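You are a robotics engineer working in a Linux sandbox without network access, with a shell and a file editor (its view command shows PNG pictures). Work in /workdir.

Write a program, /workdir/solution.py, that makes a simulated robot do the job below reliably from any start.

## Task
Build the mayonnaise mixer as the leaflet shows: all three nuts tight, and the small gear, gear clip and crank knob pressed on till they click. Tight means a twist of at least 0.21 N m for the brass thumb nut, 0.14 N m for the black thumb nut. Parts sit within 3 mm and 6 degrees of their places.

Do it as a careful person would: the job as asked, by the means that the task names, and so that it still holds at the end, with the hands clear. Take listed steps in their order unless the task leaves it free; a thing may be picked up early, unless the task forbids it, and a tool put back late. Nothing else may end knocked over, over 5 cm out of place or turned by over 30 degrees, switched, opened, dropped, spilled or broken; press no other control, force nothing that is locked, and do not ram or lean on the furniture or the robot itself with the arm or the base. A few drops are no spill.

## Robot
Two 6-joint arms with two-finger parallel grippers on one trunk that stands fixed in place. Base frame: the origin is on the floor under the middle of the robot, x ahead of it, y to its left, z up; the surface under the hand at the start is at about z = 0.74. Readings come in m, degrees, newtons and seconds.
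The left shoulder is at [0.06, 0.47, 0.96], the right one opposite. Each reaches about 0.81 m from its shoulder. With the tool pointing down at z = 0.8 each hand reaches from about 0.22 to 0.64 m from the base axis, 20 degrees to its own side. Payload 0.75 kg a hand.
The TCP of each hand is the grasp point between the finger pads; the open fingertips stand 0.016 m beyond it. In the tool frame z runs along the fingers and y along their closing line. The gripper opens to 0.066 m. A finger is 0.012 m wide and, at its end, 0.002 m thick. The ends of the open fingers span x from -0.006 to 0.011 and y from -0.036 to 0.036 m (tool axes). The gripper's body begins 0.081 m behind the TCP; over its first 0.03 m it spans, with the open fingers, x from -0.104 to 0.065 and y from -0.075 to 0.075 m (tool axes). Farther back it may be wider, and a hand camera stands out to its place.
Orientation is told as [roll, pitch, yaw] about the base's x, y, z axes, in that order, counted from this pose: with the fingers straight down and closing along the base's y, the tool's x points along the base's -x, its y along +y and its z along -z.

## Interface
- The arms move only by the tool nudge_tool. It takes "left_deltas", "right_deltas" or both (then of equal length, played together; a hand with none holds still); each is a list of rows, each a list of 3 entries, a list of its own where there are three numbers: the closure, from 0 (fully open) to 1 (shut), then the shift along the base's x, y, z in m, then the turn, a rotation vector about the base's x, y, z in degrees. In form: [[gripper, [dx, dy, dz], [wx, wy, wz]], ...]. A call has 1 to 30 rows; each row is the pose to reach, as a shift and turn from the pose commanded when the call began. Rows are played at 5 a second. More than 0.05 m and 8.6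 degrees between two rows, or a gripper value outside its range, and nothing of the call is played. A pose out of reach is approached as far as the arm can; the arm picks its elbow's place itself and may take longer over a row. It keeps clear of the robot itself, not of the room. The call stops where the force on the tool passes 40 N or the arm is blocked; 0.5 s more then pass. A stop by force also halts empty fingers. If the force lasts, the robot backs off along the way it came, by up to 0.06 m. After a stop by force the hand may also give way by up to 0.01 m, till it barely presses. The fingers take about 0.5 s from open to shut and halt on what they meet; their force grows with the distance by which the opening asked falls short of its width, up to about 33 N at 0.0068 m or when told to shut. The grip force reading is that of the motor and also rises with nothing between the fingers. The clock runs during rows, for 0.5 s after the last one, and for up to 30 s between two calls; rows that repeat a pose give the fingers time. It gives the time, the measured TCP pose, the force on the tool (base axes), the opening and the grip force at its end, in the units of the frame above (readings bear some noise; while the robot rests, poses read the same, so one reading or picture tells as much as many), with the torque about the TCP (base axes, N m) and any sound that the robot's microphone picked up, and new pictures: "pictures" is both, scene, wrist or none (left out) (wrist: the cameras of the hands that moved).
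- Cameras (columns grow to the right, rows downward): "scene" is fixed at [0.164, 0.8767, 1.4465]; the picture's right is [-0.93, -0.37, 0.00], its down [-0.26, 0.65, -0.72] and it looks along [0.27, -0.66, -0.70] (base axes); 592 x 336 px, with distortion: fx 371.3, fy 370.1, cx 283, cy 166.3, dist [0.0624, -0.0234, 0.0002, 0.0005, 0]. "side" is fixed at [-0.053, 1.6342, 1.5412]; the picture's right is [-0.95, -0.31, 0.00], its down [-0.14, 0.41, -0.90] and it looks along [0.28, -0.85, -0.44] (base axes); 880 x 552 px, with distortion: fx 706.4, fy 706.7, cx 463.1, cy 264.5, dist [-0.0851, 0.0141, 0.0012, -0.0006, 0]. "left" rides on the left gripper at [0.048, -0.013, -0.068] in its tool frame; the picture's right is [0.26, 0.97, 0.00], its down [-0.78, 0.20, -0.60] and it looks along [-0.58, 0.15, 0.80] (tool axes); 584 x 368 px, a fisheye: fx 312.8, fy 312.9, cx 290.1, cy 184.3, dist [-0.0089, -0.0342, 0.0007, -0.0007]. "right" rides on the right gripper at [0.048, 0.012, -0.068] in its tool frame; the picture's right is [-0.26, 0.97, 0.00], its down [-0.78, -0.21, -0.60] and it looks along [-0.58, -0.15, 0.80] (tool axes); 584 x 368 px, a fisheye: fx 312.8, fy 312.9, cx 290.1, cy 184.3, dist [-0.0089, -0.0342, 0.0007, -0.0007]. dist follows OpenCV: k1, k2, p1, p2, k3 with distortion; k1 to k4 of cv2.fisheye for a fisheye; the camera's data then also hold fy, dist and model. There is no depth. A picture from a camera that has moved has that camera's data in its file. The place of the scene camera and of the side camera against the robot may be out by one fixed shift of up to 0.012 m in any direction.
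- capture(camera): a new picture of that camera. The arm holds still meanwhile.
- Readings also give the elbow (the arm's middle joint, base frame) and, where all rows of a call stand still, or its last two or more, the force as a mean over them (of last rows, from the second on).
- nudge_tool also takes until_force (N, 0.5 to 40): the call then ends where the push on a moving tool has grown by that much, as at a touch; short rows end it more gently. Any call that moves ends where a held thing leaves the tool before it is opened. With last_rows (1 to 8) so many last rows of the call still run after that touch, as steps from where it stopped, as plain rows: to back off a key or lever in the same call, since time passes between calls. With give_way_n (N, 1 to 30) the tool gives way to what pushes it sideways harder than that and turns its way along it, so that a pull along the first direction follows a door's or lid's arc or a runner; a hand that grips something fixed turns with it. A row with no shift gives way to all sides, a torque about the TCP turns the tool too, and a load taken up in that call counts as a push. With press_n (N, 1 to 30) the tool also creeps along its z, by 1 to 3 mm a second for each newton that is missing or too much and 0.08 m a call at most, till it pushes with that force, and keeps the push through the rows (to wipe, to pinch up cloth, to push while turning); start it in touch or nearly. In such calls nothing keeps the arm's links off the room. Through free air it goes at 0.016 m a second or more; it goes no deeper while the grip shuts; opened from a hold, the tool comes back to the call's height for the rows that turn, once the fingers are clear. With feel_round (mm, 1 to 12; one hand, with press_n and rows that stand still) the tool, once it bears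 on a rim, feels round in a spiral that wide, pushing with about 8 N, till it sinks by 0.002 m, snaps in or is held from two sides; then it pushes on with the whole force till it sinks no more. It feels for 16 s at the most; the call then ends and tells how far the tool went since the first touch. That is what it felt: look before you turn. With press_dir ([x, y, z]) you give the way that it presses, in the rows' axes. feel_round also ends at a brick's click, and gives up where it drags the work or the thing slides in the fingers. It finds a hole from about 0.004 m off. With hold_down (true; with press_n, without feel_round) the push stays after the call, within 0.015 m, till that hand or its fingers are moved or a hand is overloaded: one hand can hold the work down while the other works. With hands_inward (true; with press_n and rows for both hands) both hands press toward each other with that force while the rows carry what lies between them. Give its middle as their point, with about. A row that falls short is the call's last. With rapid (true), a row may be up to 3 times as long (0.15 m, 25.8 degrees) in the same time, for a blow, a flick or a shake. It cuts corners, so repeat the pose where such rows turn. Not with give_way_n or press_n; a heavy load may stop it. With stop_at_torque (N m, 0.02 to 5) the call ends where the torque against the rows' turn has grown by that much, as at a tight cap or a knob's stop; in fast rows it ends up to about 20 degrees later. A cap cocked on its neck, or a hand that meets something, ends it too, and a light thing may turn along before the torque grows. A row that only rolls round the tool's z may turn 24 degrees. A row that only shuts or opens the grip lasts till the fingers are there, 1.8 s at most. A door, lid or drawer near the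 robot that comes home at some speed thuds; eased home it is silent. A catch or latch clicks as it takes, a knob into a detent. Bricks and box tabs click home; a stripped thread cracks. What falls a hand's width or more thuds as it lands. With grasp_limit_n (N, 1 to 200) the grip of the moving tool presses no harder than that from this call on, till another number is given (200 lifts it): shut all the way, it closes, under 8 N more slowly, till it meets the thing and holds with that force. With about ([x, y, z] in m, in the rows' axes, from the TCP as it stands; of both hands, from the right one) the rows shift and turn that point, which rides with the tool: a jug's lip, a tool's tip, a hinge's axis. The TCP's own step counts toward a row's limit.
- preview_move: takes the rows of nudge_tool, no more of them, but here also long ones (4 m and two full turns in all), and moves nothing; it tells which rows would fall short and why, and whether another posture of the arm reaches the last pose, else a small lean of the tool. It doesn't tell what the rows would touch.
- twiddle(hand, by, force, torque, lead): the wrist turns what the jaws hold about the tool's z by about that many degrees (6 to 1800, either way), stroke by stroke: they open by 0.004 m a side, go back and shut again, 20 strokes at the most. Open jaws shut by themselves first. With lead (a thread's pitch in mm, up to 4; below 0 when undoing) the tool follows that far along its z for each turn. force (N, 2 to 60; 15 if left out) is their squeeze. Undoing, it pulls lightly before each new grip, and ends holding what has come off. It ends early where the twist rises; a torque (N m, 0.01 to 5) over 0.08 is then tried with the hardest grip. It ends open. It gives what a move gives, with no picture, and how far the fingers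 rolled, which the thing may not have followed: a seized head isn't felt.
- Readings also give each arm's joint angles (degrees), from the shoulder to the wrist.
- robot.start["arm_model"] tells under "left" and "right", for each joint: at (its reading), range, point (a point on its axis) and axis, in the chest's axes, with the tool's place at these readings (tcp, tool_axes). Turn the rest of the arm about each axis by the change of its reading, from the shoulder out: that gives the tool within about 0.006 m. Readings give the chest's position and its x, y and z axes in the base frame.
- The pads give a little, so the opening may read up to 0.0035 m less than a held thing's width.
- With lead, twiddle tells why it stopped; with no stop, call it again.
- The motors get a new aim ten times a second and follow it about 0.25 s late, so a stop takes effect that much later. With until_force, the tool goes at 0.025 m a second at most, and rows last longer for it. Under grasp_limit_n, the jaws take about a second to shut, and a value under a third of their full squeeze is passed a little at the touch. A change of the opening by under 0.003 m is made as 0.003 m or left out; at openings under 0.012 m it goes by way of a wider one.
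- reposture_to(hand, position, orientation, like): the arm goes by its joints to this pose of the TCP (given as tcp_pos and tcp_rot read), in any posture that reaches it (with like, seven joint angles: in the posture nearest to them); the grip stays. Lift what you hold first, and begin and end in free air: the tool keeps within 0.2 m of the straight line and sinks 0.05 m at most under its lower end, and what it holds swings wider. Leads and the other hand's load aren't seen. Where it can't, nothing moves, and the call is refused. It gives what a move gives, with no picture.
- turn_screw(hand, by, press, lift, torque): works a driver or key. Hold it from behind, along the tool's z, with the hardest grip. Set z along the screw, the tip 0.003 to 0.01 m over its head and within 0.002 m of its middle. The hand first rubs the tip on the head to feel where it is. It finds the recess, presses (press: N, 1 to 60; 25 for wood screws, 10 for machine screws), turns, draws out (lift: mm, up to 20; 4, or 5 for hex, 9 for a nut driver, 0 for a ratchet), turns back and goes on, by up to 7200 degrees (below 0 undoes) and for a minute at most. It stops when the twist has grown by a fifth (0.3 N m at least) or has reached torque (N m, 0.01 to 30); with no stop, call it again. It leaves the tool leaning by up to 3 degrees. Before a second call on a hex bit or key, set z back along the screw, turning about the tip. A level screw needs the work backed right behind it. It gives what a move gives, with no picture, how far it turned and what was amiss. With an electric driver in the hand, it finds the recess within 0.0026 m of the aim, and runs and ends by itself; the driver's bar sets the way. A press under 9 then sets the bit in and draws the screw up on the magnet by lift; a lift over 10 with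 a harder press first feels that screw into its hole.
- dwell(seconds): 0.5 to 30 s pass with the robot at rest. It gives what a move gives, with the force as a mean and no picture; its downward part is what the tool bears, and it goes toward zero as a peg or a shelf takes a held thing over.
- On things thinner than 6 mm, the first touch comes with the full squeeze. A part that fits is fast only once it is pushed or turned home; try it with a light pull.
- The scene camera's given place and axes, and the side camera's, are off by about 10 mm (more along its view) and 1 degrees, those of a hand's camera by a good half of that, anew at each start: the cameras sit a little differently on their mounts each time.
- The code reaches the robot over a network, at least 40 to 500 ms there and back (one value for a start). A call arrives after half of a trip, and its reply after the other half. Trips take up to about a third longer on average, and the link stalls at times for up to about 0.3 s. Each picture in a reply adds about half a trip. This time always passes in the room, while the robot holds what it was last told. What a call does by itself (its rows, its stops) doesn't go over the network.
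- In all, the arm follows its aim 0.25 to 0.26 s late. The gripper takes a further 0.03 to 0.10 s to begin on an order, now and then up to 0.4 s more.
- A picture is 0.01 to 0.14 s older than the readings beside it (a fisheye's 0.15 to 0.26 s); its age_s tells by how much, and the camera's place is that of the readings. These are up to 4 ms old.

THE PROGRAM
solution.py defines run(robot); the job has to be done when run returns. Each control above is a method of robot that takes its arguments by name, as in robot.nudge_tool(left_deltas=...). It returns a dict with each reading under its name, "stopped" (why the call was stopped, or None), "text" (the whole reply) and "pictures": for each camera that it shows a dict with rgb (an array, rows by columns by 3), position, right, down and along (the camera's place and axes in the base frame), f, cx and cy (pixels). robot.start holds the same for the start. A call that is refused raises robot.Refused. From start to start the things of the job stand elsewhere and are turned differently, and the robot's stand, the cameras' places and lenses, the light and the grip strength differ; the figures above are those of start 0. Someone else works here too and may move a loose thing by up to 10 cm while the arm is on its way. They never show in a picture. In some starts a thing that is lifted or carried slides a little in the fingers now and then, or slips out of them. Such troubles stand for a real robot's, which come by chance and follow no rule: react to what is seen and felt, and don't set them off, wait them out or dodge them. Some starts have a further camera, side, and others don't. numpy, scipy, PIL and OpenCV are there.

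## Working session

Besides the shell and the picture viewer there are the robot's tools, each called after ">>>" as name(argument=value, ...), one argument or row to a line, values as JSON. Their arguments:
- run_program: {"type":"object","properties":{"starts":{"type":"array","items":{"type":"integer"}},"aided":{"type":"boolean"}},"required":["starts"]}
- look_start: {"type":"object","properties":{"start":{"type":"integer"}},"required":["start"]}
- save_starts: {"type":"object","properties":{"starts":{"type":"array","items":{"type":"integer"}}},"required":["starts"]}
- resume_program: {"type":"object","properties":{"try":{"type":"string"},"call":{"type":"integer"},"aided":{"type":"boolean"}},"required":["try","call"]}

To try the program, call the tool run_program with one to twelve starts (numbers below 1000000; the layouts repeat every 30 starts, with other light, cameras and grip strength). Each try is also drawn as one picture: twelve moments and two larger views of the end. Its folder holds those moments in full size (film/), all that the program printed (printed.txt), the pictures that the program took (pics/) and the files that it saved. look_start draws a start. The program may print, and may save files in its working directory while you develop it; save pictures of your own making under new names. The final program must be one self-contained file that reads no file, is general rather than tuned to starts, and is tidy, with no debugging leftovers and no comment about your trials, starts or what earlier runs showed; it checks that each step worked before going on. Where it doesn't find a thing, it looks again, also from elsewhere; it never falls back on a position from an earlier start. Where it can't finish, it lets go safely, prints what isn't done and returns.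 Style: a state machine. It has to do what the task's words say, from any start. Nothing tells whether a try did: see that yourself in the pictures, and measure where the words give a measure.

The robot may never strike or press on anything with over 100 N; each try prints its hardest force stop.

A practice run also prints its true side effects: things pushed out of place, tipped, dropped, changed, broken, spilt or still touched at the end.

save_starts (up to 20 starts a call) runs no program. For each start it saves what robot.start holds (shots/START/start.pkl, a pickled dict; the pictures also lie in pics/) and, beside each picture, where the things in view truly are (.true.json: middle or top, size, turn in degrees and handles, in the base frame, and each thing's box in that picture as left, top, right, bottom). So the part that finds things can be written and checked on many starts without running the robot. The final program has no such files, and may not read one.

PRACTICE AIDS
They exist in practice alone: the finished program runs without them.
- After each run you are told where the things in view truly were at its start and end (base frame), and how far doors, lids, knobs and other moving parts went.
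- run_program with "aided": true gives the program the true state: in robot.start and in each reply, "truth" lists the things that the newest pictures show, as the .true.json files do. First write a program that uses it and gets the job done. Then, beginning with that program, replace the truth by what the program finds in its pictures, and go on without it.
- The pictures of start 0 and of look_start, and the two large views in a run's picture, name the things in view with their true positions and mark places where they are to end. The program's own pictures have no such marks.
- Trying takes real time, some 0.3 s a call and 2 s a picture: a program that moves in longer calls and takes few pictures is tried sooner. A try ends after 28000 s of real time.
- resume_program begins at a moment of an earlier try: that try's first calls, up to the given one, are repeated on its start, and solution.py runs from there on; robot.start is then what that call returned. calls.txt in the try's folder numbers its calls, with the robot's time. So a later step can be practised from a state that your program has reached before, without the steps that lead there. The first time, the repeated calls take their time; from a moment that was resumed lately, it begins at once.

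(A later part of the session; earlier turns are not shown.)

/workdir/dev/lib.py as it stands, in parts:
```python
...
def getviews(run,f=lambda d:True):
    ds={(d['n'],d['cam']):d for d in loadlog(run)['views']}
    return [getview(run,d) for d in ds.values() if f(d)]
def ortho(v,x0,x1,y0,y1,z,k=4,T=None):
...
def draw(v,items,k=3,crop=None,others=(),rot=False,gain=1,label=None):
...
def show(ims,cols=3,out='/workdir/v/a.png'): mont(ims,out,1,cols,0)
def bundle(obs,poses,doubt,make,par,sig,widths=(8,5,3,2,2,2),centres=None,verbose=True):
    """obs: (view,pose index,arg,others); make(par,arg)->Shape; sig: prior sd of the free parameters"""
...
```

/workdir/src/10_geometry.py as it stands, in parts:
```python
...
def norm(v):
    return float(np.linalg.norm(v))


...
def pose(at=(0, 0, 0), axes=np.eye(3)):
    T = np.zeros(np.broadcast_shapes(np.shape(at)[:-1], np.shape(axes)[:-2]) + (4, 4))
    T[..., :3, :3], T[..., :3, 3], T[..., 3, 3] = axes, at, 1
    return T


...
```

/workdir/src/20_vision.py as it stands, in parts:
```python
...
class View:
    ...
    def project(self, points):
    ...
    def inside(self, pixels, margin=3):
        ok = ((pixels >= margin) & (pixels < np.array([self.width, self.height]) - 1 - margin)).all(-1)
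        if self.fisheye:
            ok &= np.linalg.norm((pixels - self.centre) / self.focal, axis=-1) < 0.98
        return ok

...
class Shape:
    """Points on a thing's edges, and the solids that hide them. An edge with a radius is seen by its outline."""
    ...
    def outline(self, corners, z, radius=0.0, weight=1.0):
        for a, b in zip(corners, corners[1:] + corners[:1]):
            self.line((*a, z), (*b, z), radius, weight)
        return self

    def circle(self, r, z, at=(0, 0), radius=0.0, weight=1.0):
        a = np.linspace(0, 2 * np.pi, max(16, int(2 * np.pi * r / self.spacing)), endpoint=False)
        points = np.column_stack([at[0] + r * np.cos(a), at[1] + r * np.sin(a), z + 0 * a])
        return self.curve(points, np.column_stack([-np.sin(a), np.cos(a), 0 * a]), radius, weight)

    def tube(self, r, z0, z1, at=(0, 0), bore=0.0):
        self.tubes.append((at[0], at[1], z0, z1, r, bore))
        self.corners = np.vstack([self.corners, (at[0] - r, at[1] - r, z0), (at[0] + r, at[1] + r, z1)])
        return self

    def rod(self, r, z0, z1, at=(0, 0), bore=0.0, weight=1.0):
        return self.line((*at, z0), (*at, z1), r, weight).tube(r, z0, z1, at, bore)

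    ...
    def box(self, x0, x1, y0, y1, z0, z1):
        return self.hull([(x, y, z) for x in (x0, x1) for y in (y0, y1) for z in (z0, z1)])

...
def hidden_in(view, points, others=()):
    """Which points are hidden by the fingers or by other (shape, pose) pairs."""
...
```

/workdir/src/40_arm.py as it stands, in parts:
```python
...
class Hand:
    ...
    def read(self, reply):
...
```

```bash
cd /workdir && cat dev/lib.py dev/cal_parts.py dev/closeups.py dev/mont.py
```

```text
import glob,pickle,json,sys,os,time
for _f in sorted(glob.glob('/workdir/src/[0-9]*.py')): exec(compile(open(_f).read(),_f,'exec'),globals())
exec(open('/workdir/dev/harness.py').read())
def note(*a): print(*[round(float(x),2) if isinstance(x,(float,np.floating)) else x for x in a]) if VERBOSE else None
VERBOSE=True
sys.path.insert(0,'/workdir/dev')
from mont import mont
np.set_printoptions(precision=2,suppress=True,linewidth=170)
def loadlog(run): return pickle.load(open(f'/workdir/runs/{run}/log.pkl','rb'))
def getview(run,d):
    p=dict(d['lens']); fs=glob.glob(f"/workdir/runs/{run}/my/{d['n']:03d}_{d['cam']}.png"); p['rgb']=cv2.imread(fs[0])[:,:,::-1].copy()
    v=View(p); v.pose=d['pose']; v.blockers=[(finger_shape(d['opening']),inv(d['mount']))]; v.d=d; v.n=d['n']; v.run=run
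    return v
def getviews(run,f=lambda d:True):
    ds={(d['n'],d['cam']):d for d in loadlog(run)['views']}
    return [getview(run,d) for d in ds.values() if f(d)]
def ortho(v,x0,x1,y0,y1,z,k=4,T=None):
    xs=np.arange(x1,x0,-1/k); ys=np.arange(y1,y0,-1/k)
    P=np.stack(np.broadcast_arrays(xs[:,None],ys[None,:],z),-1).astype(float)
    if T is not None: P=apply(T,P)
    uv=v.project(P).astype(np.float32)
    im=cv2.remap(np.ascontiguousarray(v.rgb[:,:,::-1]),uv[...,0],uv[...,1],cv2.INTER_CUBIC)
    st=20 if x1-x0>100 else 10
    for x in np.arange(np.ceil(x0/st)*st,x1,st):
        r=int((x1-x)*k); cv2.line(im,(0,r),(12,r),(0,255,255)); cv2.putText(im,f'{x:.0f}',(14,r+4),0,0.4,(0,255,255),1)
        for y in np.arange(np.ceil(y0/st)*st,y1,st): cv2.circle(im,(int((y1-y)*k),r),1,(255,0,255),-1)
    for y in np.arange(np.ceil(y0/st)*st,y1,st):
        c=int((y1-y)*k); cv2.line(im,(c,0),(c,12),(0,255,255)); cv2.putText(im,f'{y:.0f}',(c-12,24),0,0.4,(0,255,255),1)
    return im
def draw(v,items,k=3,crop=None,others=(),rot=False,gain=1,label=None):
    im=cv2.resize(np.ascontiguousarray(v.rgb[:,:,::-1]),None,fx=k,fy=k,interpolation=cv2.INTER_CUBIC)
    if gain!=1: im=(255*(im/255.)**(1/gain)).astype(np.uint8)
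    cols=[(255,0,255),(0,255,0),(0,255,255),(255,255,0),(0,0,255)]
    for j,(s,T) in enumerate(items):
        i,P,uv,n=seen_edges(v,s,T,others)
        for u in uv: cv2.circle(im,tuple(np.round(((u+.5)*k-.5)*16).astype(int)),int(0.8*16),cols[j%5],-1,cv2.LINE_AA,4)
    if crop is not None:
        (cx,cy),w,h=crop
        im=cv2.getRectSubPix(im,(int(w*k),int(h*k)),(float(int(cx*k)),float(int(cy*k))))
    im=im[::-1,::-1].copy() if rot else im
    if label is not None: cv2.putText(im,str(label),(3,14),0,0.45,(0,255,255),1)
    return im
def virtual(v,T,half,px=300,items=(),gain=1,label=None,up=None,ticks=False):
    """pinhole re-rendering aimed at T's origin with T's z up in the picture; half = half width in mm"""
    eye=v.pose[:3,3]; c=T[:3,3]; a=unit(c-eye); up=T[:3,2] if up is None else up
    r=unit(np.cross(a,up)); d=np.cross(a,r); g=(np.arange(px)+.5)/px*2*half-half
    P=c+g[None,:,None]*r+g[:,None,None]*d; uv=v.project(P).astype(np.float32)
    im=cv2.remap(np.ascontiguousarray(v.rgb[:,:,::-1]),uv[...,0],uv[...,1],cv2.INTER_CUBIC)
    if gain!=1: im=(255*(im/255.)**(1/gain)).astype(np.uint8)
    def pix(W):
        W=W-eye; W=W*(norm(c-eye)/(W@a))[:,None]; return (np.column_stack([W@r,W@d])+half)/(2*half)*px-.5
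    cols=[(255,0,255),(0,255,0),(0,255,255),(255,255,0),(0,0,255)]
    for j,(s,S) in enumerate(items):
        i,Q,_,n=seen_edges(v,s,S)
        for u in pix(apply(S,Q)): cv2.circle(im,tuple(np.round(u*16).astype(int)),int(0.7*16),cols[j%5],-1,cv2.LINE_AA,4)
    if ticks:
        zs=np.arange(-60,121,5.)
        for z,u in zip(zs,pix(c+zs[:,None]*up)):
            cv2.line(im,(0,int(u[1])),(10 if z%10==0 else 5,int(u[1])),(0,255,255))
            if z%10==0: cv2.putText(im,f'{z:.0f}',(12,int(u[1])+4),0,0.35,(0,255,255),1)
        for x,u in zip(zs,pix(c+zs[:,None]*r)): cv2.line(im,(int(u[0]),px),(int(u[0]),px-(16 if x==0 else 10 if x%10==0 else 5)),(0,255,255))
    if label is not None: cv2.putText(im,str(label),(40,14),0,0.45,(0,255,255),1)
    return im
def show(ims,cols=3,out='/workdir/v/a.png'): mont(ims,out,1,cols,0)
def bundle(obs,poses,doubt,make,par,sig,widths=(8,5,3,2,2,2),centres=None,verbose=True):
    """obs: (view,pose index,arg,others); make(par,arg)->Shape; sig: prior sd of the free parameters"""
    free=list(sig); par=dict(par); p0=dict(par); poses=[T.copy() for T in poses]; centres=centres or [T.copy() for T in poses]
    nf=len(free); N=nf+6*len(poses); doubt=np.broadcast_to(np.array(doubt,float),(len(poses),6))
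    for width in widths:
        rows=[]; cache={}
        for v,j,arg,oth in obs:
            key=repr(arg)
            if key not in cache:
                s=make(par,arg); alt=[]
                for k in free:
                    for e in (1e-3,-1e-3):
                        a=make({**par,k:par[k]+e},arg)
                        if len(a.edges)==len(s.edges): break
                    alt.append((a,e))
                cache[key]=(s,alt)
            s,alt=cache[key]; T=poses[j]
            i,P,uv,n=seen_edges(v,s,T,oth)
            if len(i)<8: rows.append(None); continue
            eye=apply(inv(T),v.pose[:3,3])
            J=[((v.project(apply(T,a.contour(eye)[i]))-uv)*n).sum(1)/e if not np.array_equal(a.edges,s.edges) else np.zeros(len(i)) for a,e in alt]
            J+=[((v.project(apply(nudged(T,st,np.zeros(3)),P))-uv)*n).sum(1)/.01 for st in .01*np.eye(6)]
            o,c=edges_across(v,uv,n,np.ceil(width+1))
            rows.append((np.r_[np.arange(nf),nf+6*j+np.arange(6)],np.array(J).T,o,c,s.edges[i,7]*min(1,300/len(i))))
        pr=np.r_[[1/sig[k]**2 for k in free],(1/np.square(doubt+1e-3)).ravel()]
        so=np.r_[[par[k]-p0[k] for k in free],np.concatenate([np.r_[(inv(C)@T)[:3,3],turn_of(inv(C)@T)] for C,T in zip(centres,poses)])]
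        x=np.zeros(N)
        for sg in np.geomspace(width/2,max(width/4.5,.45),5):
            H=np.diag(pr); b=-pr*(so+x)
            for r in rows:
                if r is None: continue
                ix,J,o,c,w=r; m=o-(J@x[ix])[:,None]; l=c*np.exp(-.5*(m/sg)**2); t=l.sum(1); tr=w/(t+.25)/sg**2
                H[np.ix_(ix,ix)]+=(J*(tr*t)[:,None]).T@J; b[ix]+=J.T@(tr*(l*m).sum(1))
            x+=np.linalg.solve(H,b)
        for a,k in enumerate(free): par[k]+=x[a]
        poses=[nudged(T,x[nf+6*j:nf+6*j+6],np.zeros(3)) for j,T in enumerate(poses)]
    sc=np.array([0 if r is None else ((np.minimum(1.6*r[3],1)*np.exp(-.5*((r[2]-(r[1]@x[r[0]])[:,None])/.8)**2)).max(1)@r[4]/r[4].sum()) for r in rows])
    sd=np.sqrt(np.diag(np.linalg.inv(H)))
    if verbose: print(' '.join(f'{k}={par[k]:.2f}({sd[a]:.2f})' for a,k in enumerate(free))); print('scores',np.percentile(sc,[0,10,50,90]))
    return par,poses,sc
def shot(s): return pickle.load(open(f'/workdir/shots/{s}/start.pkl','rb'))
def shot_truth(s):
    return json.load(open(f'/workdir/shots/{s}/pics/000_scene.true.json'))['things']
def true_origin(s):
    for f in glob.glob(f'/workdir/shots/{s%30}/pics/*.true.json'):
        for t in json.load(open(f))['things']:
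            if t['name']=='gear deck': return np.array([round((t['centre'][0]*1000-40-15)/50)*50+15,round((t['centre'][1]*1000+250+2)/50)*50-2,752.])
class FakeRobot:
    Refused=Exception
    def __init__(s,n): s.start=shot(n)
__name__='x'
exec(open('/workdir/dev/closeups.py').read())
def M_small(p,a):
    s=Shape(1.0).teeth(10,p['r0'],p['r1'],p['h'],p['w0'],p['w1'])
    return s.rod(p['hr'],p['h'],p['H']-1,weight=1).circle(p['hr']-p['c'],p['H']).tube(p['hr']-p['c'],p['H']-1,p['H'])
def M_middle(p,a): return Shape(1.3).teeth(a or 16,p['r0'],p['r1'],p['h'],p['w0'],p['w1']).circle(p['b'],p['h'],weight=2)
def M_large(p,a):
    s=Shape(2).teeth(a or 32,p['r0'],p['r1'],p['h'],p['w0'],p['w1']); s.spacing=1
    at=(p['pr'],p['py'])
    return s.rod(p['hr'],p['h'],p['H']).circle(p['hr'],p['H']).circle(p['hr'],p['h'],weight=.5).circle(p['b'],p['H']).rod(p['ps'],p['h'],p['ph']-1,at).circle(p['ps']-.5,p['ph'],at)
def M_nut(p,a):
    s=Shape(1.0).circle(p['r'],p['H']).circle(p['r'],p['h']).rod(p['r'],p['h'],p['H']).circle(p['b'],p['H'])
    return s.rod(p['br'],0,p['h'],weight=.5).circle(p['br'],0,weight=.5).circle(p['b'],0,weight=.5)
def M_clip(p,a): return Shape(.8).rod(p['r'],0,p['h']).circle(p['r'],0).circle(p['r'],p['h']).circle(p['tr'],p['H']).tube(p['tr'],p['h']-1,p['H']).circle(p['b'],0,weight=.5)
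def M_knob(p,a):
    s=Shape(1.0).rod(p['r'],0,p['z1']).line((0,0,p['z1']),(0,0,p['z2']),p['r'],end_radius=p['R']).rod(p['R'],p['z2'],p['H']-p['c'])
    return s.circle(p['r'],0).circle(p['b'],0).circle(p['R'],p['z2'],weight=.5).circle(p['R']-p['c'],p['H']-p['c'],radius=p['c']).tube(p['r'],p['z1']-1,p['z2']+1).tube(p['R']-p['c'],p['H']-p['c']-1,p['H']-p['c']+.1)
def M_drip(p,a): return Shape(1.3).rod(p['r'],p['h'],p['H']).circle(p['r'],p['H']).circle(p['b'],p['H']).circle(p['r'],p['h']).rod(p['nr'],0,p['h']).circle(p['nr'],0)
def M_needle(p,a): return Shape(1.0).rod(p['pr'],0,p['h'],weight=.7).rod(p['r'],p['h'],p['H']-p['c']).circle(p['r'],p['h']).circle(p['r'],p['H']-p['c'],weight=.7).circle(p['r']-p['c'],p['H'],weight=.7).tube(p['r']-p['c'],p['H']-3,p['H'])
def M_collar(p,a): return Shape(2.5).circle(p['R'],p['H']).circle(p['b'],p['H']).circle(p['R'],p['h']).circle(p['b'],0,weight=.6).circle(p['sr'],0,weight=.5).tube(p['R'],p['h'],p['H'],bore=p['b']).tube(p['sr'],0,p['h']+1,bore=p['b'])
def M_jar(p,a):
    s=Shape(3).circle(p['R'],p['H']).circle(p['r'],p['H']).circle(p['r'],p['f']).circle(p['R'],0,weight=.5).line((0,0,0),(0,0,p['H']),p['R']); s.spacing=1
    return s.rod(p['br'],p['f'],p['bh']).circle(p['br'],p['bh']).circle(p['b'],p['bh']).circle(p['br'],p['f'],weight=.5)
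def M_beater(p,a):
    s=Shape(1.0).rod(p['sr'],p['z2'],p['H']-1.5).circle(p['sr']-1,p['H']).rod(p['hr'],p['z1'],p['z2']).circle(p['hr'],p['z2']).circle(p['hr'],p['z1'],weight=.5).rod(p['sr'],0,p['z1'],weight=.4)
    s.spacing=2.5
    for T in spin(2,np.arange(6)*60):
        W=apply(T,[(6,0,p['wa']),(p['wr']-2,0,p['wb']),(p['wr'],0,p['wb']-5),(p['wr'],0,p['wc']+3),(p['wr']-3,0,p['wc']),(22,0,p['wc'])])
        for i in (0,2,4): s.line(W[i],W[i+1],p['ww'],weight=.5)
    return s
def M_deck(p,a):
    d=Shape(2.5); t=p['t']
    c=[(p['x0'],-p['y']),(p['x1'],-p['y']),(p['x1'],-p['w']),(p['x2'],-p['w']),(p['x2'],p['w']),(p['x1'],p['w']),(p['x1'],p['y']),(p['x0'],p['y'])]
    d.outline(c,t).outline(c,0,weight=.4).box(p['x0'],p['x1'],-p['y'],p['y'],0,t).box(p['x1']-5,p['x2'],-p['w'],p['w'],0,t)
    d.spacing=1.2
    for sg in(1,-1): d.circle(p['br'],t,(p['px'],sg*p['py'])).circle(p['cr'],t,(p['hx'],sg*p['hy'])).circle(p['dr'],t,(p['hx'],sg*p['hy']))
    d.circle(p['br'],t)
    return d.rod(p['ar'],t,p['h1']-1,(p['a1'],0)).circle(p['ar']-.7,p['h1'],(p['a1'],0),weight=.5).rod(p['ar'],t,p['h2']-1,(p['a2'],0)).circle(p['ar']-.7,p['h2'],(p['a2'],0),weight=.5)
MODELS={
'small gear':(M_small,dict(r0=9.6,r1=15,h=10,w0=2.2,w1=.5,hr=8.7,H=21,c=.6),36),
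'middle gear':(M_middle,dict(r0=17,r1=22,h=10,w0=2.1,w1=.5,b=4.4),22.5),
'large gear':(M_large,dict(r0=37.5,r1=42.5,h=10,w0=2.1,w1=.5,b=4.4,hr=11,H=22,pr=30,py=0,ps=3.8,ph=23),360),
'brass thumb nut':(M_nut,dict(r=14.6,H=15,h=5,b=4.3,br=8),0),
'black thumb nut':(M_nut,dict(r=13.2,H=15,h=5,b=4.3,br=8),0),
'gear clip':(M_clip,dict(r=8.4,h=12,H=14,tr=6.8,b=4),0),
'crank knob':(M_knob,dict(r=8.3,z1=30,z2=35,R=11.5,H=52,c=3,b=4),0),
'oil dripper':(M_drip,dict(r=15,h=10,H=53,b=12.3,nr=4.5),0),
'drip needle':(M_needle,dict(pr=1.7,h=46,r=8,H=60,c=1.5),0),
'splash collar':(M_collar,dict(R=58,b=44,H=14,h=7,sr=50),0),
'mixer jar':(M_jar,dict(R=54.5,r=51,H=75,f=4,br=8,bh=27,b=4.6),0),
'beater':(M_beater,dict(sr=3.8,H=112,hr=6.3,z1=57,z2=77,wa=58,wb=47,wr=35,wc=8,ww=1.1),60),
'gear deck':(M_deck,dict(t=10,x0=-45,x1=12,x2=114,y=100,w=22,br=8,px=-15,py=85,cr=15,dr=9.5,hx=-28,hy=24,ar=3.8,h1=27,h2=42,a1=33,a2=93.5),0)}
def instances(name):
    V=close(name)+(close('lemon dripper') if name=='oil dripper' else []); G={}
    for v in V: G.setdefault((v.st,tuple(v.c.round())),[]).append(v)
    return [g for g in G.values() if len(g)>=2]
def initial(name,g,s,per,H):
    t=g[0].t; c=g[0].c; best=None
    if name=='gear deck': cand=[shift(5,-250,12)]
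    else:
        az=np.arange(0,360,15) if t['tilt']>3 else [0]; ph=np.arange(0,per,{36:9,22.5:5.625,360:11.25/3,60:10}[per]) if per else [0]
        if per==360: ph=t['yaw']+np.r_[0,90,180,270]
        cand=[pose(c)@spin(2,a)@spin(1,t['tilt'])@spin(2,f)@shift(z=-H/2) for a in az for f in ph]
    for T in cand:
        f=fit_shape(g,s,T,[2,2,1.5,3,3,5 if per else 0.1],6,pivot=(0,0,H/2))
        if best is None or f.score>best.score: best=f
    return best
def calib(name,arg=None):
    make,par,per=MODELS[name]; s=make(par,arg); obs=[]; P=[]; inst=[]
    for g in instances(name):
        f=initial(name,g,s,per,g[0].t['size'][2]*1000); inst.append((g,f))
        if f.score<0.3: continue
        for v in g: obs.append((v,len(P),arg,())); P.append(f.pose)
    print(name,[round(f.score,2) for g,f in inst])
    p,P,sc=bundle(obs,P,[.7,.7,.5,.4,.4,2 if per else .1],make,par,{k:1.0 for k in par},widths=(4,3,2,2,2))
    return p,obs,P,make(p,arg),inst
if len(sys.argv)>1:
    ims=[]
    try: store=pickle.load(open('/workdir/dev/parts.pkl','rb'))
    except Exception: store={}
    for a in sys.argv[1:]:
        name,*arg=a.replace('_',' ').split(':'); p,obs,P,s,inst=calib(name,int(arg[0]) if arg else None)
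        store[name]=(p,[(v.run,v.n,v.t['name'],T) for (v,_,_,_),T in zip(obs,P)])
        for k in np.linspace(0,len(P)-2,3).astype(int)+[0,0,1]:
            v=obs[k][0]; ims.append(virtual(v,pose(v.c),max(v.t['size'])*600+4,260,[(s,P[k])],gain=1.4))
    pickle.dump(store,open('/workdir/dev/parts.pkl','wb')); show(ims,6)
exec(open('/workdir/dev/lib.py').read())
def close(name,sts=(0,3,16,22),run='008'):
    out=[]
    for st in sts:
        O=true_origin(st); L=loadlog(f'{run}_start{st}'); tr={c['n']:c['rep'].get('truth',[]) for c in L['calls']}
        for v in getviews(f'{run}_start{st}',lambda d:isinstance(d['tag'],tuple) and d['tag'][0]==name):
            ts=[t for t in tr[v.n] if t['name']==name]
            if not ts: continue
            t=min(ts,key=lambda t:norm(np.array(t['centre'])*1000-O-v.d['tag'][1])); v.t=t; v.c=np.array(t['centre'])*1000-O; v.st=st; out.append(v)
    return out
if __name__=='__main__':
    ims=[]; px=int(sys.argv[1]); cols=int(sys.argv[2])
    for a in sys.argv[3:]:
        name,half,*sel=a.split(':'); V=close(name.replace('_',' '))
        if sel: V=[V[int(i)] for i in sel[0].split(",") if int(i)<len(V)]
        ims+=[virtual(v,pose(v.c),float(half),px,gain=1.4,label=f'{v.st}/{v.n} t{v.t["tilt"]} e{90-angle(v.pose[:3,3]-v.c,Z):.0f}',ticks=True) for v in V]
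    show(ims,cols); print(len(ims))
import cv2,sys,numpy as np
def mont(files,out,k=1.5,cols=2,rot=True):
    ims=[]
    for f in files:
        im=cv2.imread(f) if isinstance(f,str) else f
        if rot: im=im[::-1,::-1]
        im=cv2.resize(im,None,fx=k,fy=k,interpolation=cv2.INTER_CUBIC)
        if isinstance(f,str): cv2.putText(im,f.split('/')[-1][:-4],(5,18),0,0.6,(0,255,255),2)
        ims.append(im)
    h=max(i.shape[0] for i in ims); w=max(i.shape[1] for i in ims)
    ims=[cv2.copyMakeBorder(i,0,h-i.shape[0],0,w-i.shape[1],0) for i in ims]
    while len(ims)%cols: ims.append(ims[0]*0)
    cv2.imwrite(out,np.vstack([np.hstack(ims[i:i+cols]) for i in range(0,len(ims),cols)]))
if __name__=='__main__':
    mont(sys.argv[5:],sys.argv[1],float(sys.argv[2]),int(sys.argv[3]),int(sys.argv[4]))
```

View /workdir/start0/pics/000_scene.png

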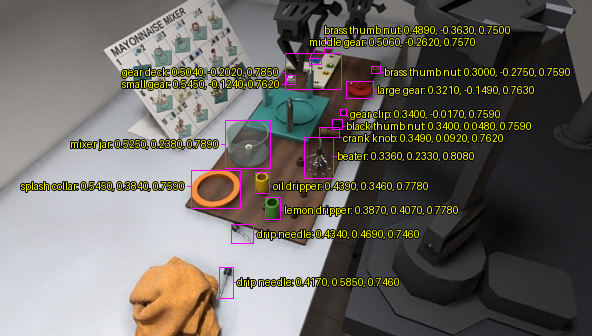

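View /workdir/start0/pics/000_side.png

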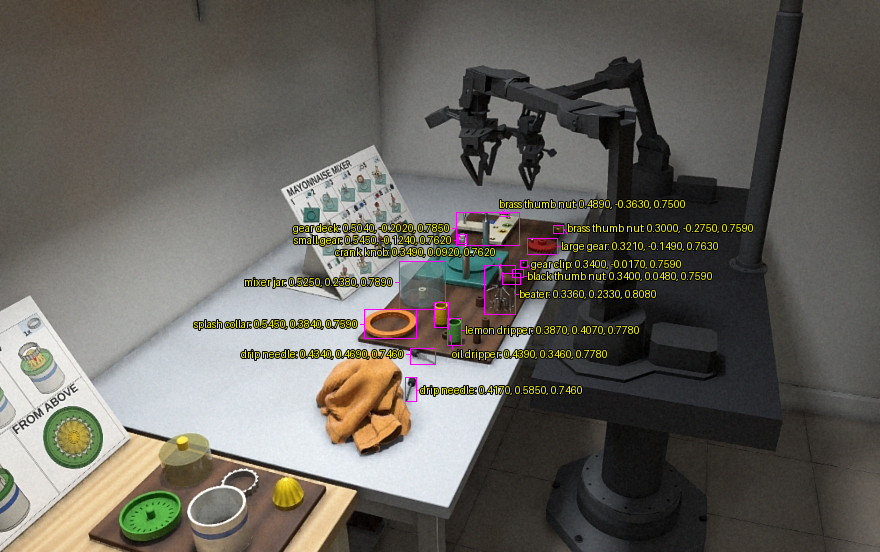

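```bash
cd /workdir && cat dev/cal_base5.py && python3 - <<'E'
import pickle
s=pickle.load(open('dev/parts.pkl','rb'))
for k,(p,o) in s.items(): print(k,{a:round(float(b),2) for a,b in p.items()},len(o))
E
cat > dev/t.py <<'E'
exec(open('/workdir/dev/lib.py').read())
ims=[]
for st in (3,16,22,0):
    V=getviews(f'008_start{st}',lambda d:d['cam']=='left')
    def sc(v):
        p=v.project(np.array([[-90,300,0.]]))[0]; e=v.pose[:3,3]
        return abs(p[0]-290)/3+abs(p[1]-130)/2+abs(norm(e-(-90,300,0))-230)+np.hypot(e[0]+90,e[1]-300)
    v=min(V,key=sc); im=ortho(v,-170,0,220,400,0,2.4); ims.append((255*(im/255.)**(1/1.6)).astype(np.uint8))
show(ims,4)
E
python3 dev/t.py
```

```text
exec(open('/workdir/dev/lib.py').read())
def make(p,arg):
    s=Shape(4.0); r=p['rr']; H=p['bh']
    c=[(p['bx0']+r,-p['by']+r),(p['bx1']-r,-p['by']+r),(p['bx1']-r,p['by']-r),(p['bx0']+r,p['by']-r)]
    s.outline(c,H-r,r).outline(c,r,r,weight=.5).box(p['bx0']+.7,p['bx1']-.7,-p['by']+.7,p['by']-.7,.7,H-.7)
    s.spacing=2.5
    s.circle(p['ri'],p['rh'],weight=.5).circle(p['ro'],p['rh'],weight=.5).circle(p['ri'],H,weight=.5).circle(p['ro'],H,weight=.5).tube(p['ro'],H,p['rh'],bore=p['ri'])
    s.spacing=1.5
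    for at in((p['px'],p['py']),(p['px'],-p['py']),(p['qx'],0)):
        s.rod(p['pr'],H,p['ph'],at,weight=.5).circle(p['pr'],p['ph'],at)
        if at[1]: s.rod(p['sr'],p['ph'],p['sh']-1,at).circle(p['sr']-.7,p['sh'],at,weight=.5)
    s.spacing=8; r=p['tr']
    c=[(p['tx0']+r,-p['ty']+r),(p['tx1']-r,-p['ty']+r),(p['tx1']-r,p['ty']-r),(p['tx0']+r,p['ty']-r)]
    return s.outline(c,-r,r).outline(c,-12+r,r).box(p['tx0']+.6,p['tx1']-.6,-p['ty']+.6,p['ty']-.6,-11.4,-.6)
par=dict(rr=3,bh=15,bx0=-75,bx1=115,by=105,ri=56,ro=60.5,rh=21,px=-15,py=85,qx=93.7,pr=8.7,ph=108,sr=3.85,sh=128,tx0=-170,tx1=130,ty=400,tr=2)
V=[]
for st in (0,3,16,22):
    for v in getviews(f'008_start{st}'):
        P=np.array([[0,0,20.],[-70,0,15],[60,0,15]])
        if v.inside(v.project(P)).all() and not hidden_in(v,P).any() and norm(v.pose[:3,3])<400: V.append(v)
V=V[::1+len(V)//110]; print(len(V))
P=[np.eye(4) for v in V]; sig={k:1.5 for k in par if k not in('px','py','tx0','tx1','ty')}
par,P,sc=bundle([(v,j,0,()) for j,v in enumerate(V)],P,[1.5,1.5,1.5,.3,.3,.3],make,par,sig,widths=(5,4,3,2,2,2))
print(np.mean([T[:3,3] for T in P],0),np.std([T[:3,3] for T in P],0))
s=make(par,0); k=np.argsort([norm(v.pose[:3,3]-(0,0,20))+v.pose[2,3] for v in V])
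ims=[draw(V[i],[(s,P[i])],1.35,rot=True,gain=1.2) for i in k[[0,8]]]
W=getviews('008_start3',lambda d:d['tag']=='cal' and d['cam']=='left')+getviews('008_start0',lambda d:d['tag']=='cal' and d['cam']=='left')
W=[v for v in W if v.inside(v.project(np.array([[-130,380,0],[0,380,0.],[-130,170,0]]))).all()]; W.sort(key=lambda v:angle(v.pose[:3,3]-(-70,300,0),Z))
show(ims+[ortho(v,-170,20,140,400,10,2.9) for v in W[:2]],2)
small gear {'r0': 9.6, 'r1': 15.0, 'h': 10.02, 'w0': 2.21, 'w1': 0.62, 'hr': 8.4, 'H': 20.23, 'c': -0.09} 14
middle gear {'r0': 17.0, 'r1': 22.27, 'h': 9.25, 'w0': 2.11, 'w1': 0.56, 'b': 4.34} 12
large gear {'r0': 37.5, 'r1': 42.42, 'h': 10.15, 'w0': 2.1, 'w1': 0.61, 'b': 4.44, 'hr': 11.8, 'H': 21.95, 'pr': 29.11, 'py': -0.09, 'ps': 4.15, 'ph': 21.55} 12
brass thumb nut {'r': 14.67, 'H': 15.05, 'h': 5.52, 'b': 4.37, 'br': 8.35} 24
black thumb nut {'r': 13.3, 'H': 14.75, 'h': 5.37, 'b': 4.34, 'br': 8.74} 16
gear clip {'r': 8.48, 'h': 11.76, 'H': 13.9, 'tr': 6.54, 'b': 4.0} 16
crank knob {'r': 8.54, 'z1': 30.0, 'z2': 35.96, 'R': 11.48, 'H': 51.13, 'c': 1.66, 'b': 5.53} 14
oil dripper {'r': 14.91, 'h': 11.13, 'H': 53.65, 'b': 11.52, 'nr': 4.93} 32
drip needle {'pr': 1.25, 'h': 46.77, 'r': 7.76, 'H': 60.15, 'c': 1.96} 32
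splash collar {'R': 58.18, 'b': 44.09, 'H': 13.38, 'h': 6.86, 'sr': 48.97} 16
mixer jar {'R': 55.18, 'r': 51.25, 'H': 73.77, 'f': 3.13, 'br': 9.07, 'bh': 25.25, 'b': 6.11} 16
beater {'sr': 3.73, 'H': 110.59, 'hr': 6.79, 'z1': 57.62, 'z2': 76.87, 'wa': 59.87, 'wb': 49.67, 'wr': 35.16, 'wc': 5.44, 'ww': 0.87} 16
gear deck {'t': 9.69, 'x0': -45.15, 'x1': 12.16, 'x2': 114.27, 'y': 100.28, 'w': 22.13, 'br': 7.95, 'px': -15.01, 'py': 85.2, 'cr': 15.07, 'dr': 8.65, 'hx': -28.04, 'hy': 24.05, 'ar': 3.89, 'h1': 27.98, 'h2': 42.09, 'a1': 33.21, 'a2': 93.95} 12
```

View /workdir/v/a.png

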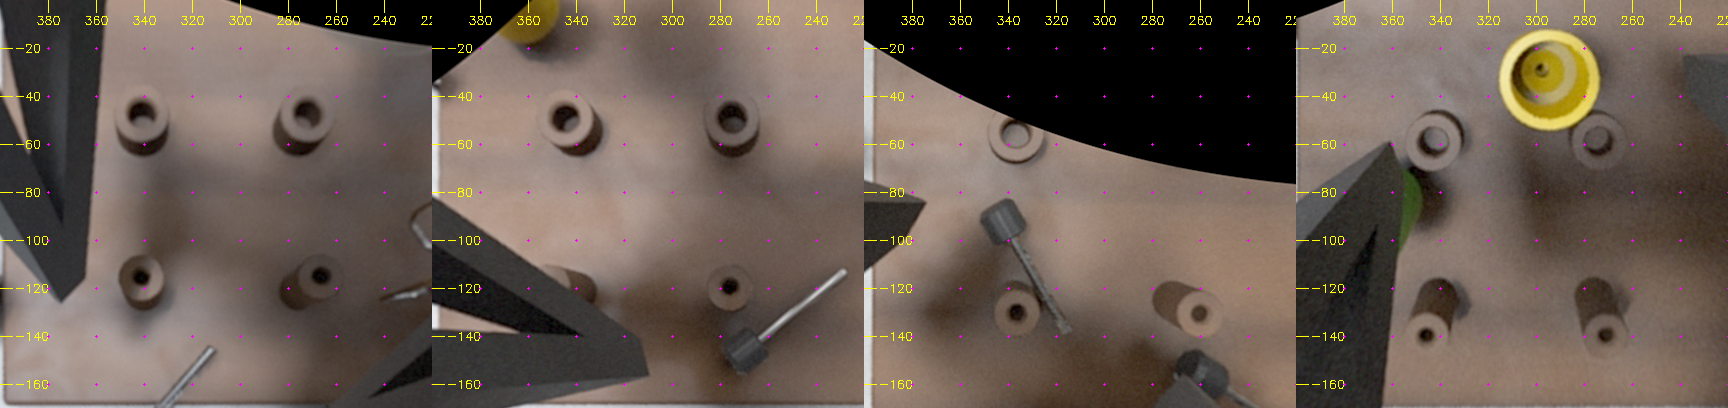

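```bash
cd /workdir && cat > dev/cal_base6.py <<'E'
exec(open('/workdir/dev/lib.py').read())
def make(p,arg):
    s=Shape(4.0); H=p['bh']
    c=[(p['bx0'],-p['by']),(p['bx1'],-p['by']),(p['bx1'],p['by']),(p['bx0'],p['by'])]
    s.outline(c,H).box(p['bx0'],p['bx1'],-p['by'],p['by'],0,H)
    s.spacing=2.5
    s.circle(p['ri'],p['rh'],weight=.5).circle(p['ro'],p['rh'],weight=.5).circle(p['ri'],H,weight=.5).circle(p['ro'],H,weight=.5).tube(p['ro'],H,p['rh'],bore=p['ri'])
    s.spacing=1.5
    for at in((p['px'],p['py']),(p['px'],-p['py']),(p['qx'],0)):
        s.rod(p['pr'],H,p['ph'],at,weight=.5).circle(p['pr'],p['ph'],at)
        if at[1]: s.rod(p['sr'],p['ph'],p['sh']-1,at).circle(p['sr']-.7,p['sh'],at,weight=.5)
    for y in (p['y1'],p['y2']):
        for x,r,h,b in ((p['dx'],p['dr'],p['dh'],p['db']),(p['nx'],p['nr'],p['nh'],p['nb'])):
            s.rod(r,0,h,(x,y)).circle(r,h,(x,y)).circle(r,0,(x,y)).circle(b,h,(x,y))
    at=(p['ex'],p['ey']); s.rod(p['er'],0,p['eh'],at).circle(p['er'],p['eh'],at).circle(p['er'],0,at)
    at=(p['kx'],p['ky']); s.rod(p['kr'],0,p['kh'],at).circle(p['kr'],p['kh'],at)
    s.spacing=8
    c=[(p['tx0'],-p['ty']),(p['tx1'],-p['ty']),(p['tx1'],p['ty']),(p['tx0'],p['ty'])]
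    return s.outline(c,p['t1']).outline(c,p['t0']).box(p['tx0'],p['tx1'],-p['ty'],p['ty'],p['t0'],p['t1'])
par=dict(bh=16,bx0=-74,bx1=114.4,by=104.2,ri=56.9,ro=60.3,rh=22,px=-15,py=85,qx=93.7,pr=8.7,ph=108,sr=3.8,sh=129,tx0=-169.5,tx1=129.5,ty=399.5,t1=-1,t0=-11,
 y1=275,y2=340,dx=-55,dr=10.5,dh=10,db=5.5,nx=-120,nr=8.5,nh=25,nb=3,ex=-80,ey=180,er=9,eh=18,kx=-125,ky=65,kr=3.6,kh=15)
V=[];W=[]
for st in (0,3,16,22):
    for v in getviews(f'008_start{st}'):
        P=np.array([[0,0,20.],[-70,0,15],[60,0,15]])
        if v.inside(v.project(P)).all() and not hidden_in(v,P).any() and norm(v.pose[:3,3])<400: V.append(v)
        elif v.inside(v.project(np.array([[-90,270,0.]]))).all() and norm(v.pose[:3,3]-(-90,270,0))<300: W.append(v)
V=V[::1+len(V)//90]+W[::1+len(W)//70]; print(len(V))
P=[np.eye(4) for v in V]; sig={k:2.0 for k in par if k not in('px','py')}
par,P,sc=bundle([(v,j,0,()) for j,v in enumerate(V)],P,[1.5,1.5,1.5,.3,.3,.3],make,par,sig,widths=(8,6,4,3,2,2,2))
print(np.mean([T[:3,3] for T in P],0),np.std([T[:3,3] for T in P],0))
pickle.dump(par,open('/workdir/dev/base_par.pkl','wb'))
s=make(par,0); k=np.argsort([norm(v.pose[:3,3]-(-90,270,20))+v.pose[2,3] for v in V])
show([draw(V[i],[(s,P[i])],1.35,rot=True,gain=1.4) for i in k[[0,6,14,22]]],2)
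E
time python3 dev/cal_base6.py
```

```text
108
bh=15.92(0.04) bx0=-73.93(0.04) bx1=114.12(0.07) by=104.19(0.03) ri=57.10(0.03) ro=57.18(0.03) rh=21.45(0.05) qx=93.91(0.05) pr=8.71(0.01) ph=107.32(0.06) sr=3.68(0.02) sh=128.45(0.09) tx0=-169.05(0.05) tx1=129.42(0.07) ty=399.16(0.11) t1=-1.31(0.03) t0=-13.13(0.08) y1=274.93(0.07) y2=339.96(0.09) dx=-54.69(0.04) dr=10.80(0.01) dh=11.09(0.02) db=5.45(0.02) nx=-121.70(0.04) nr=8.11(0.01) nh=23.10(0.03) nb=2.74(0.02) ex=-79.76(0.04) ey=179.93(0.05) er=9.85(0.01) eh=21.12(0.04) kx=-125.00(0.06) ky=65.11(0.06) kr=3.92(0.03) kh=14.53(0.09)
scores [0.36 0.51 0.62 0.7 ]
[-0.12 -0.34  0.46] [1.74 1.49 1.39]
real	0m21.865s
user	0m23.282s
sys	0m0.484s
```

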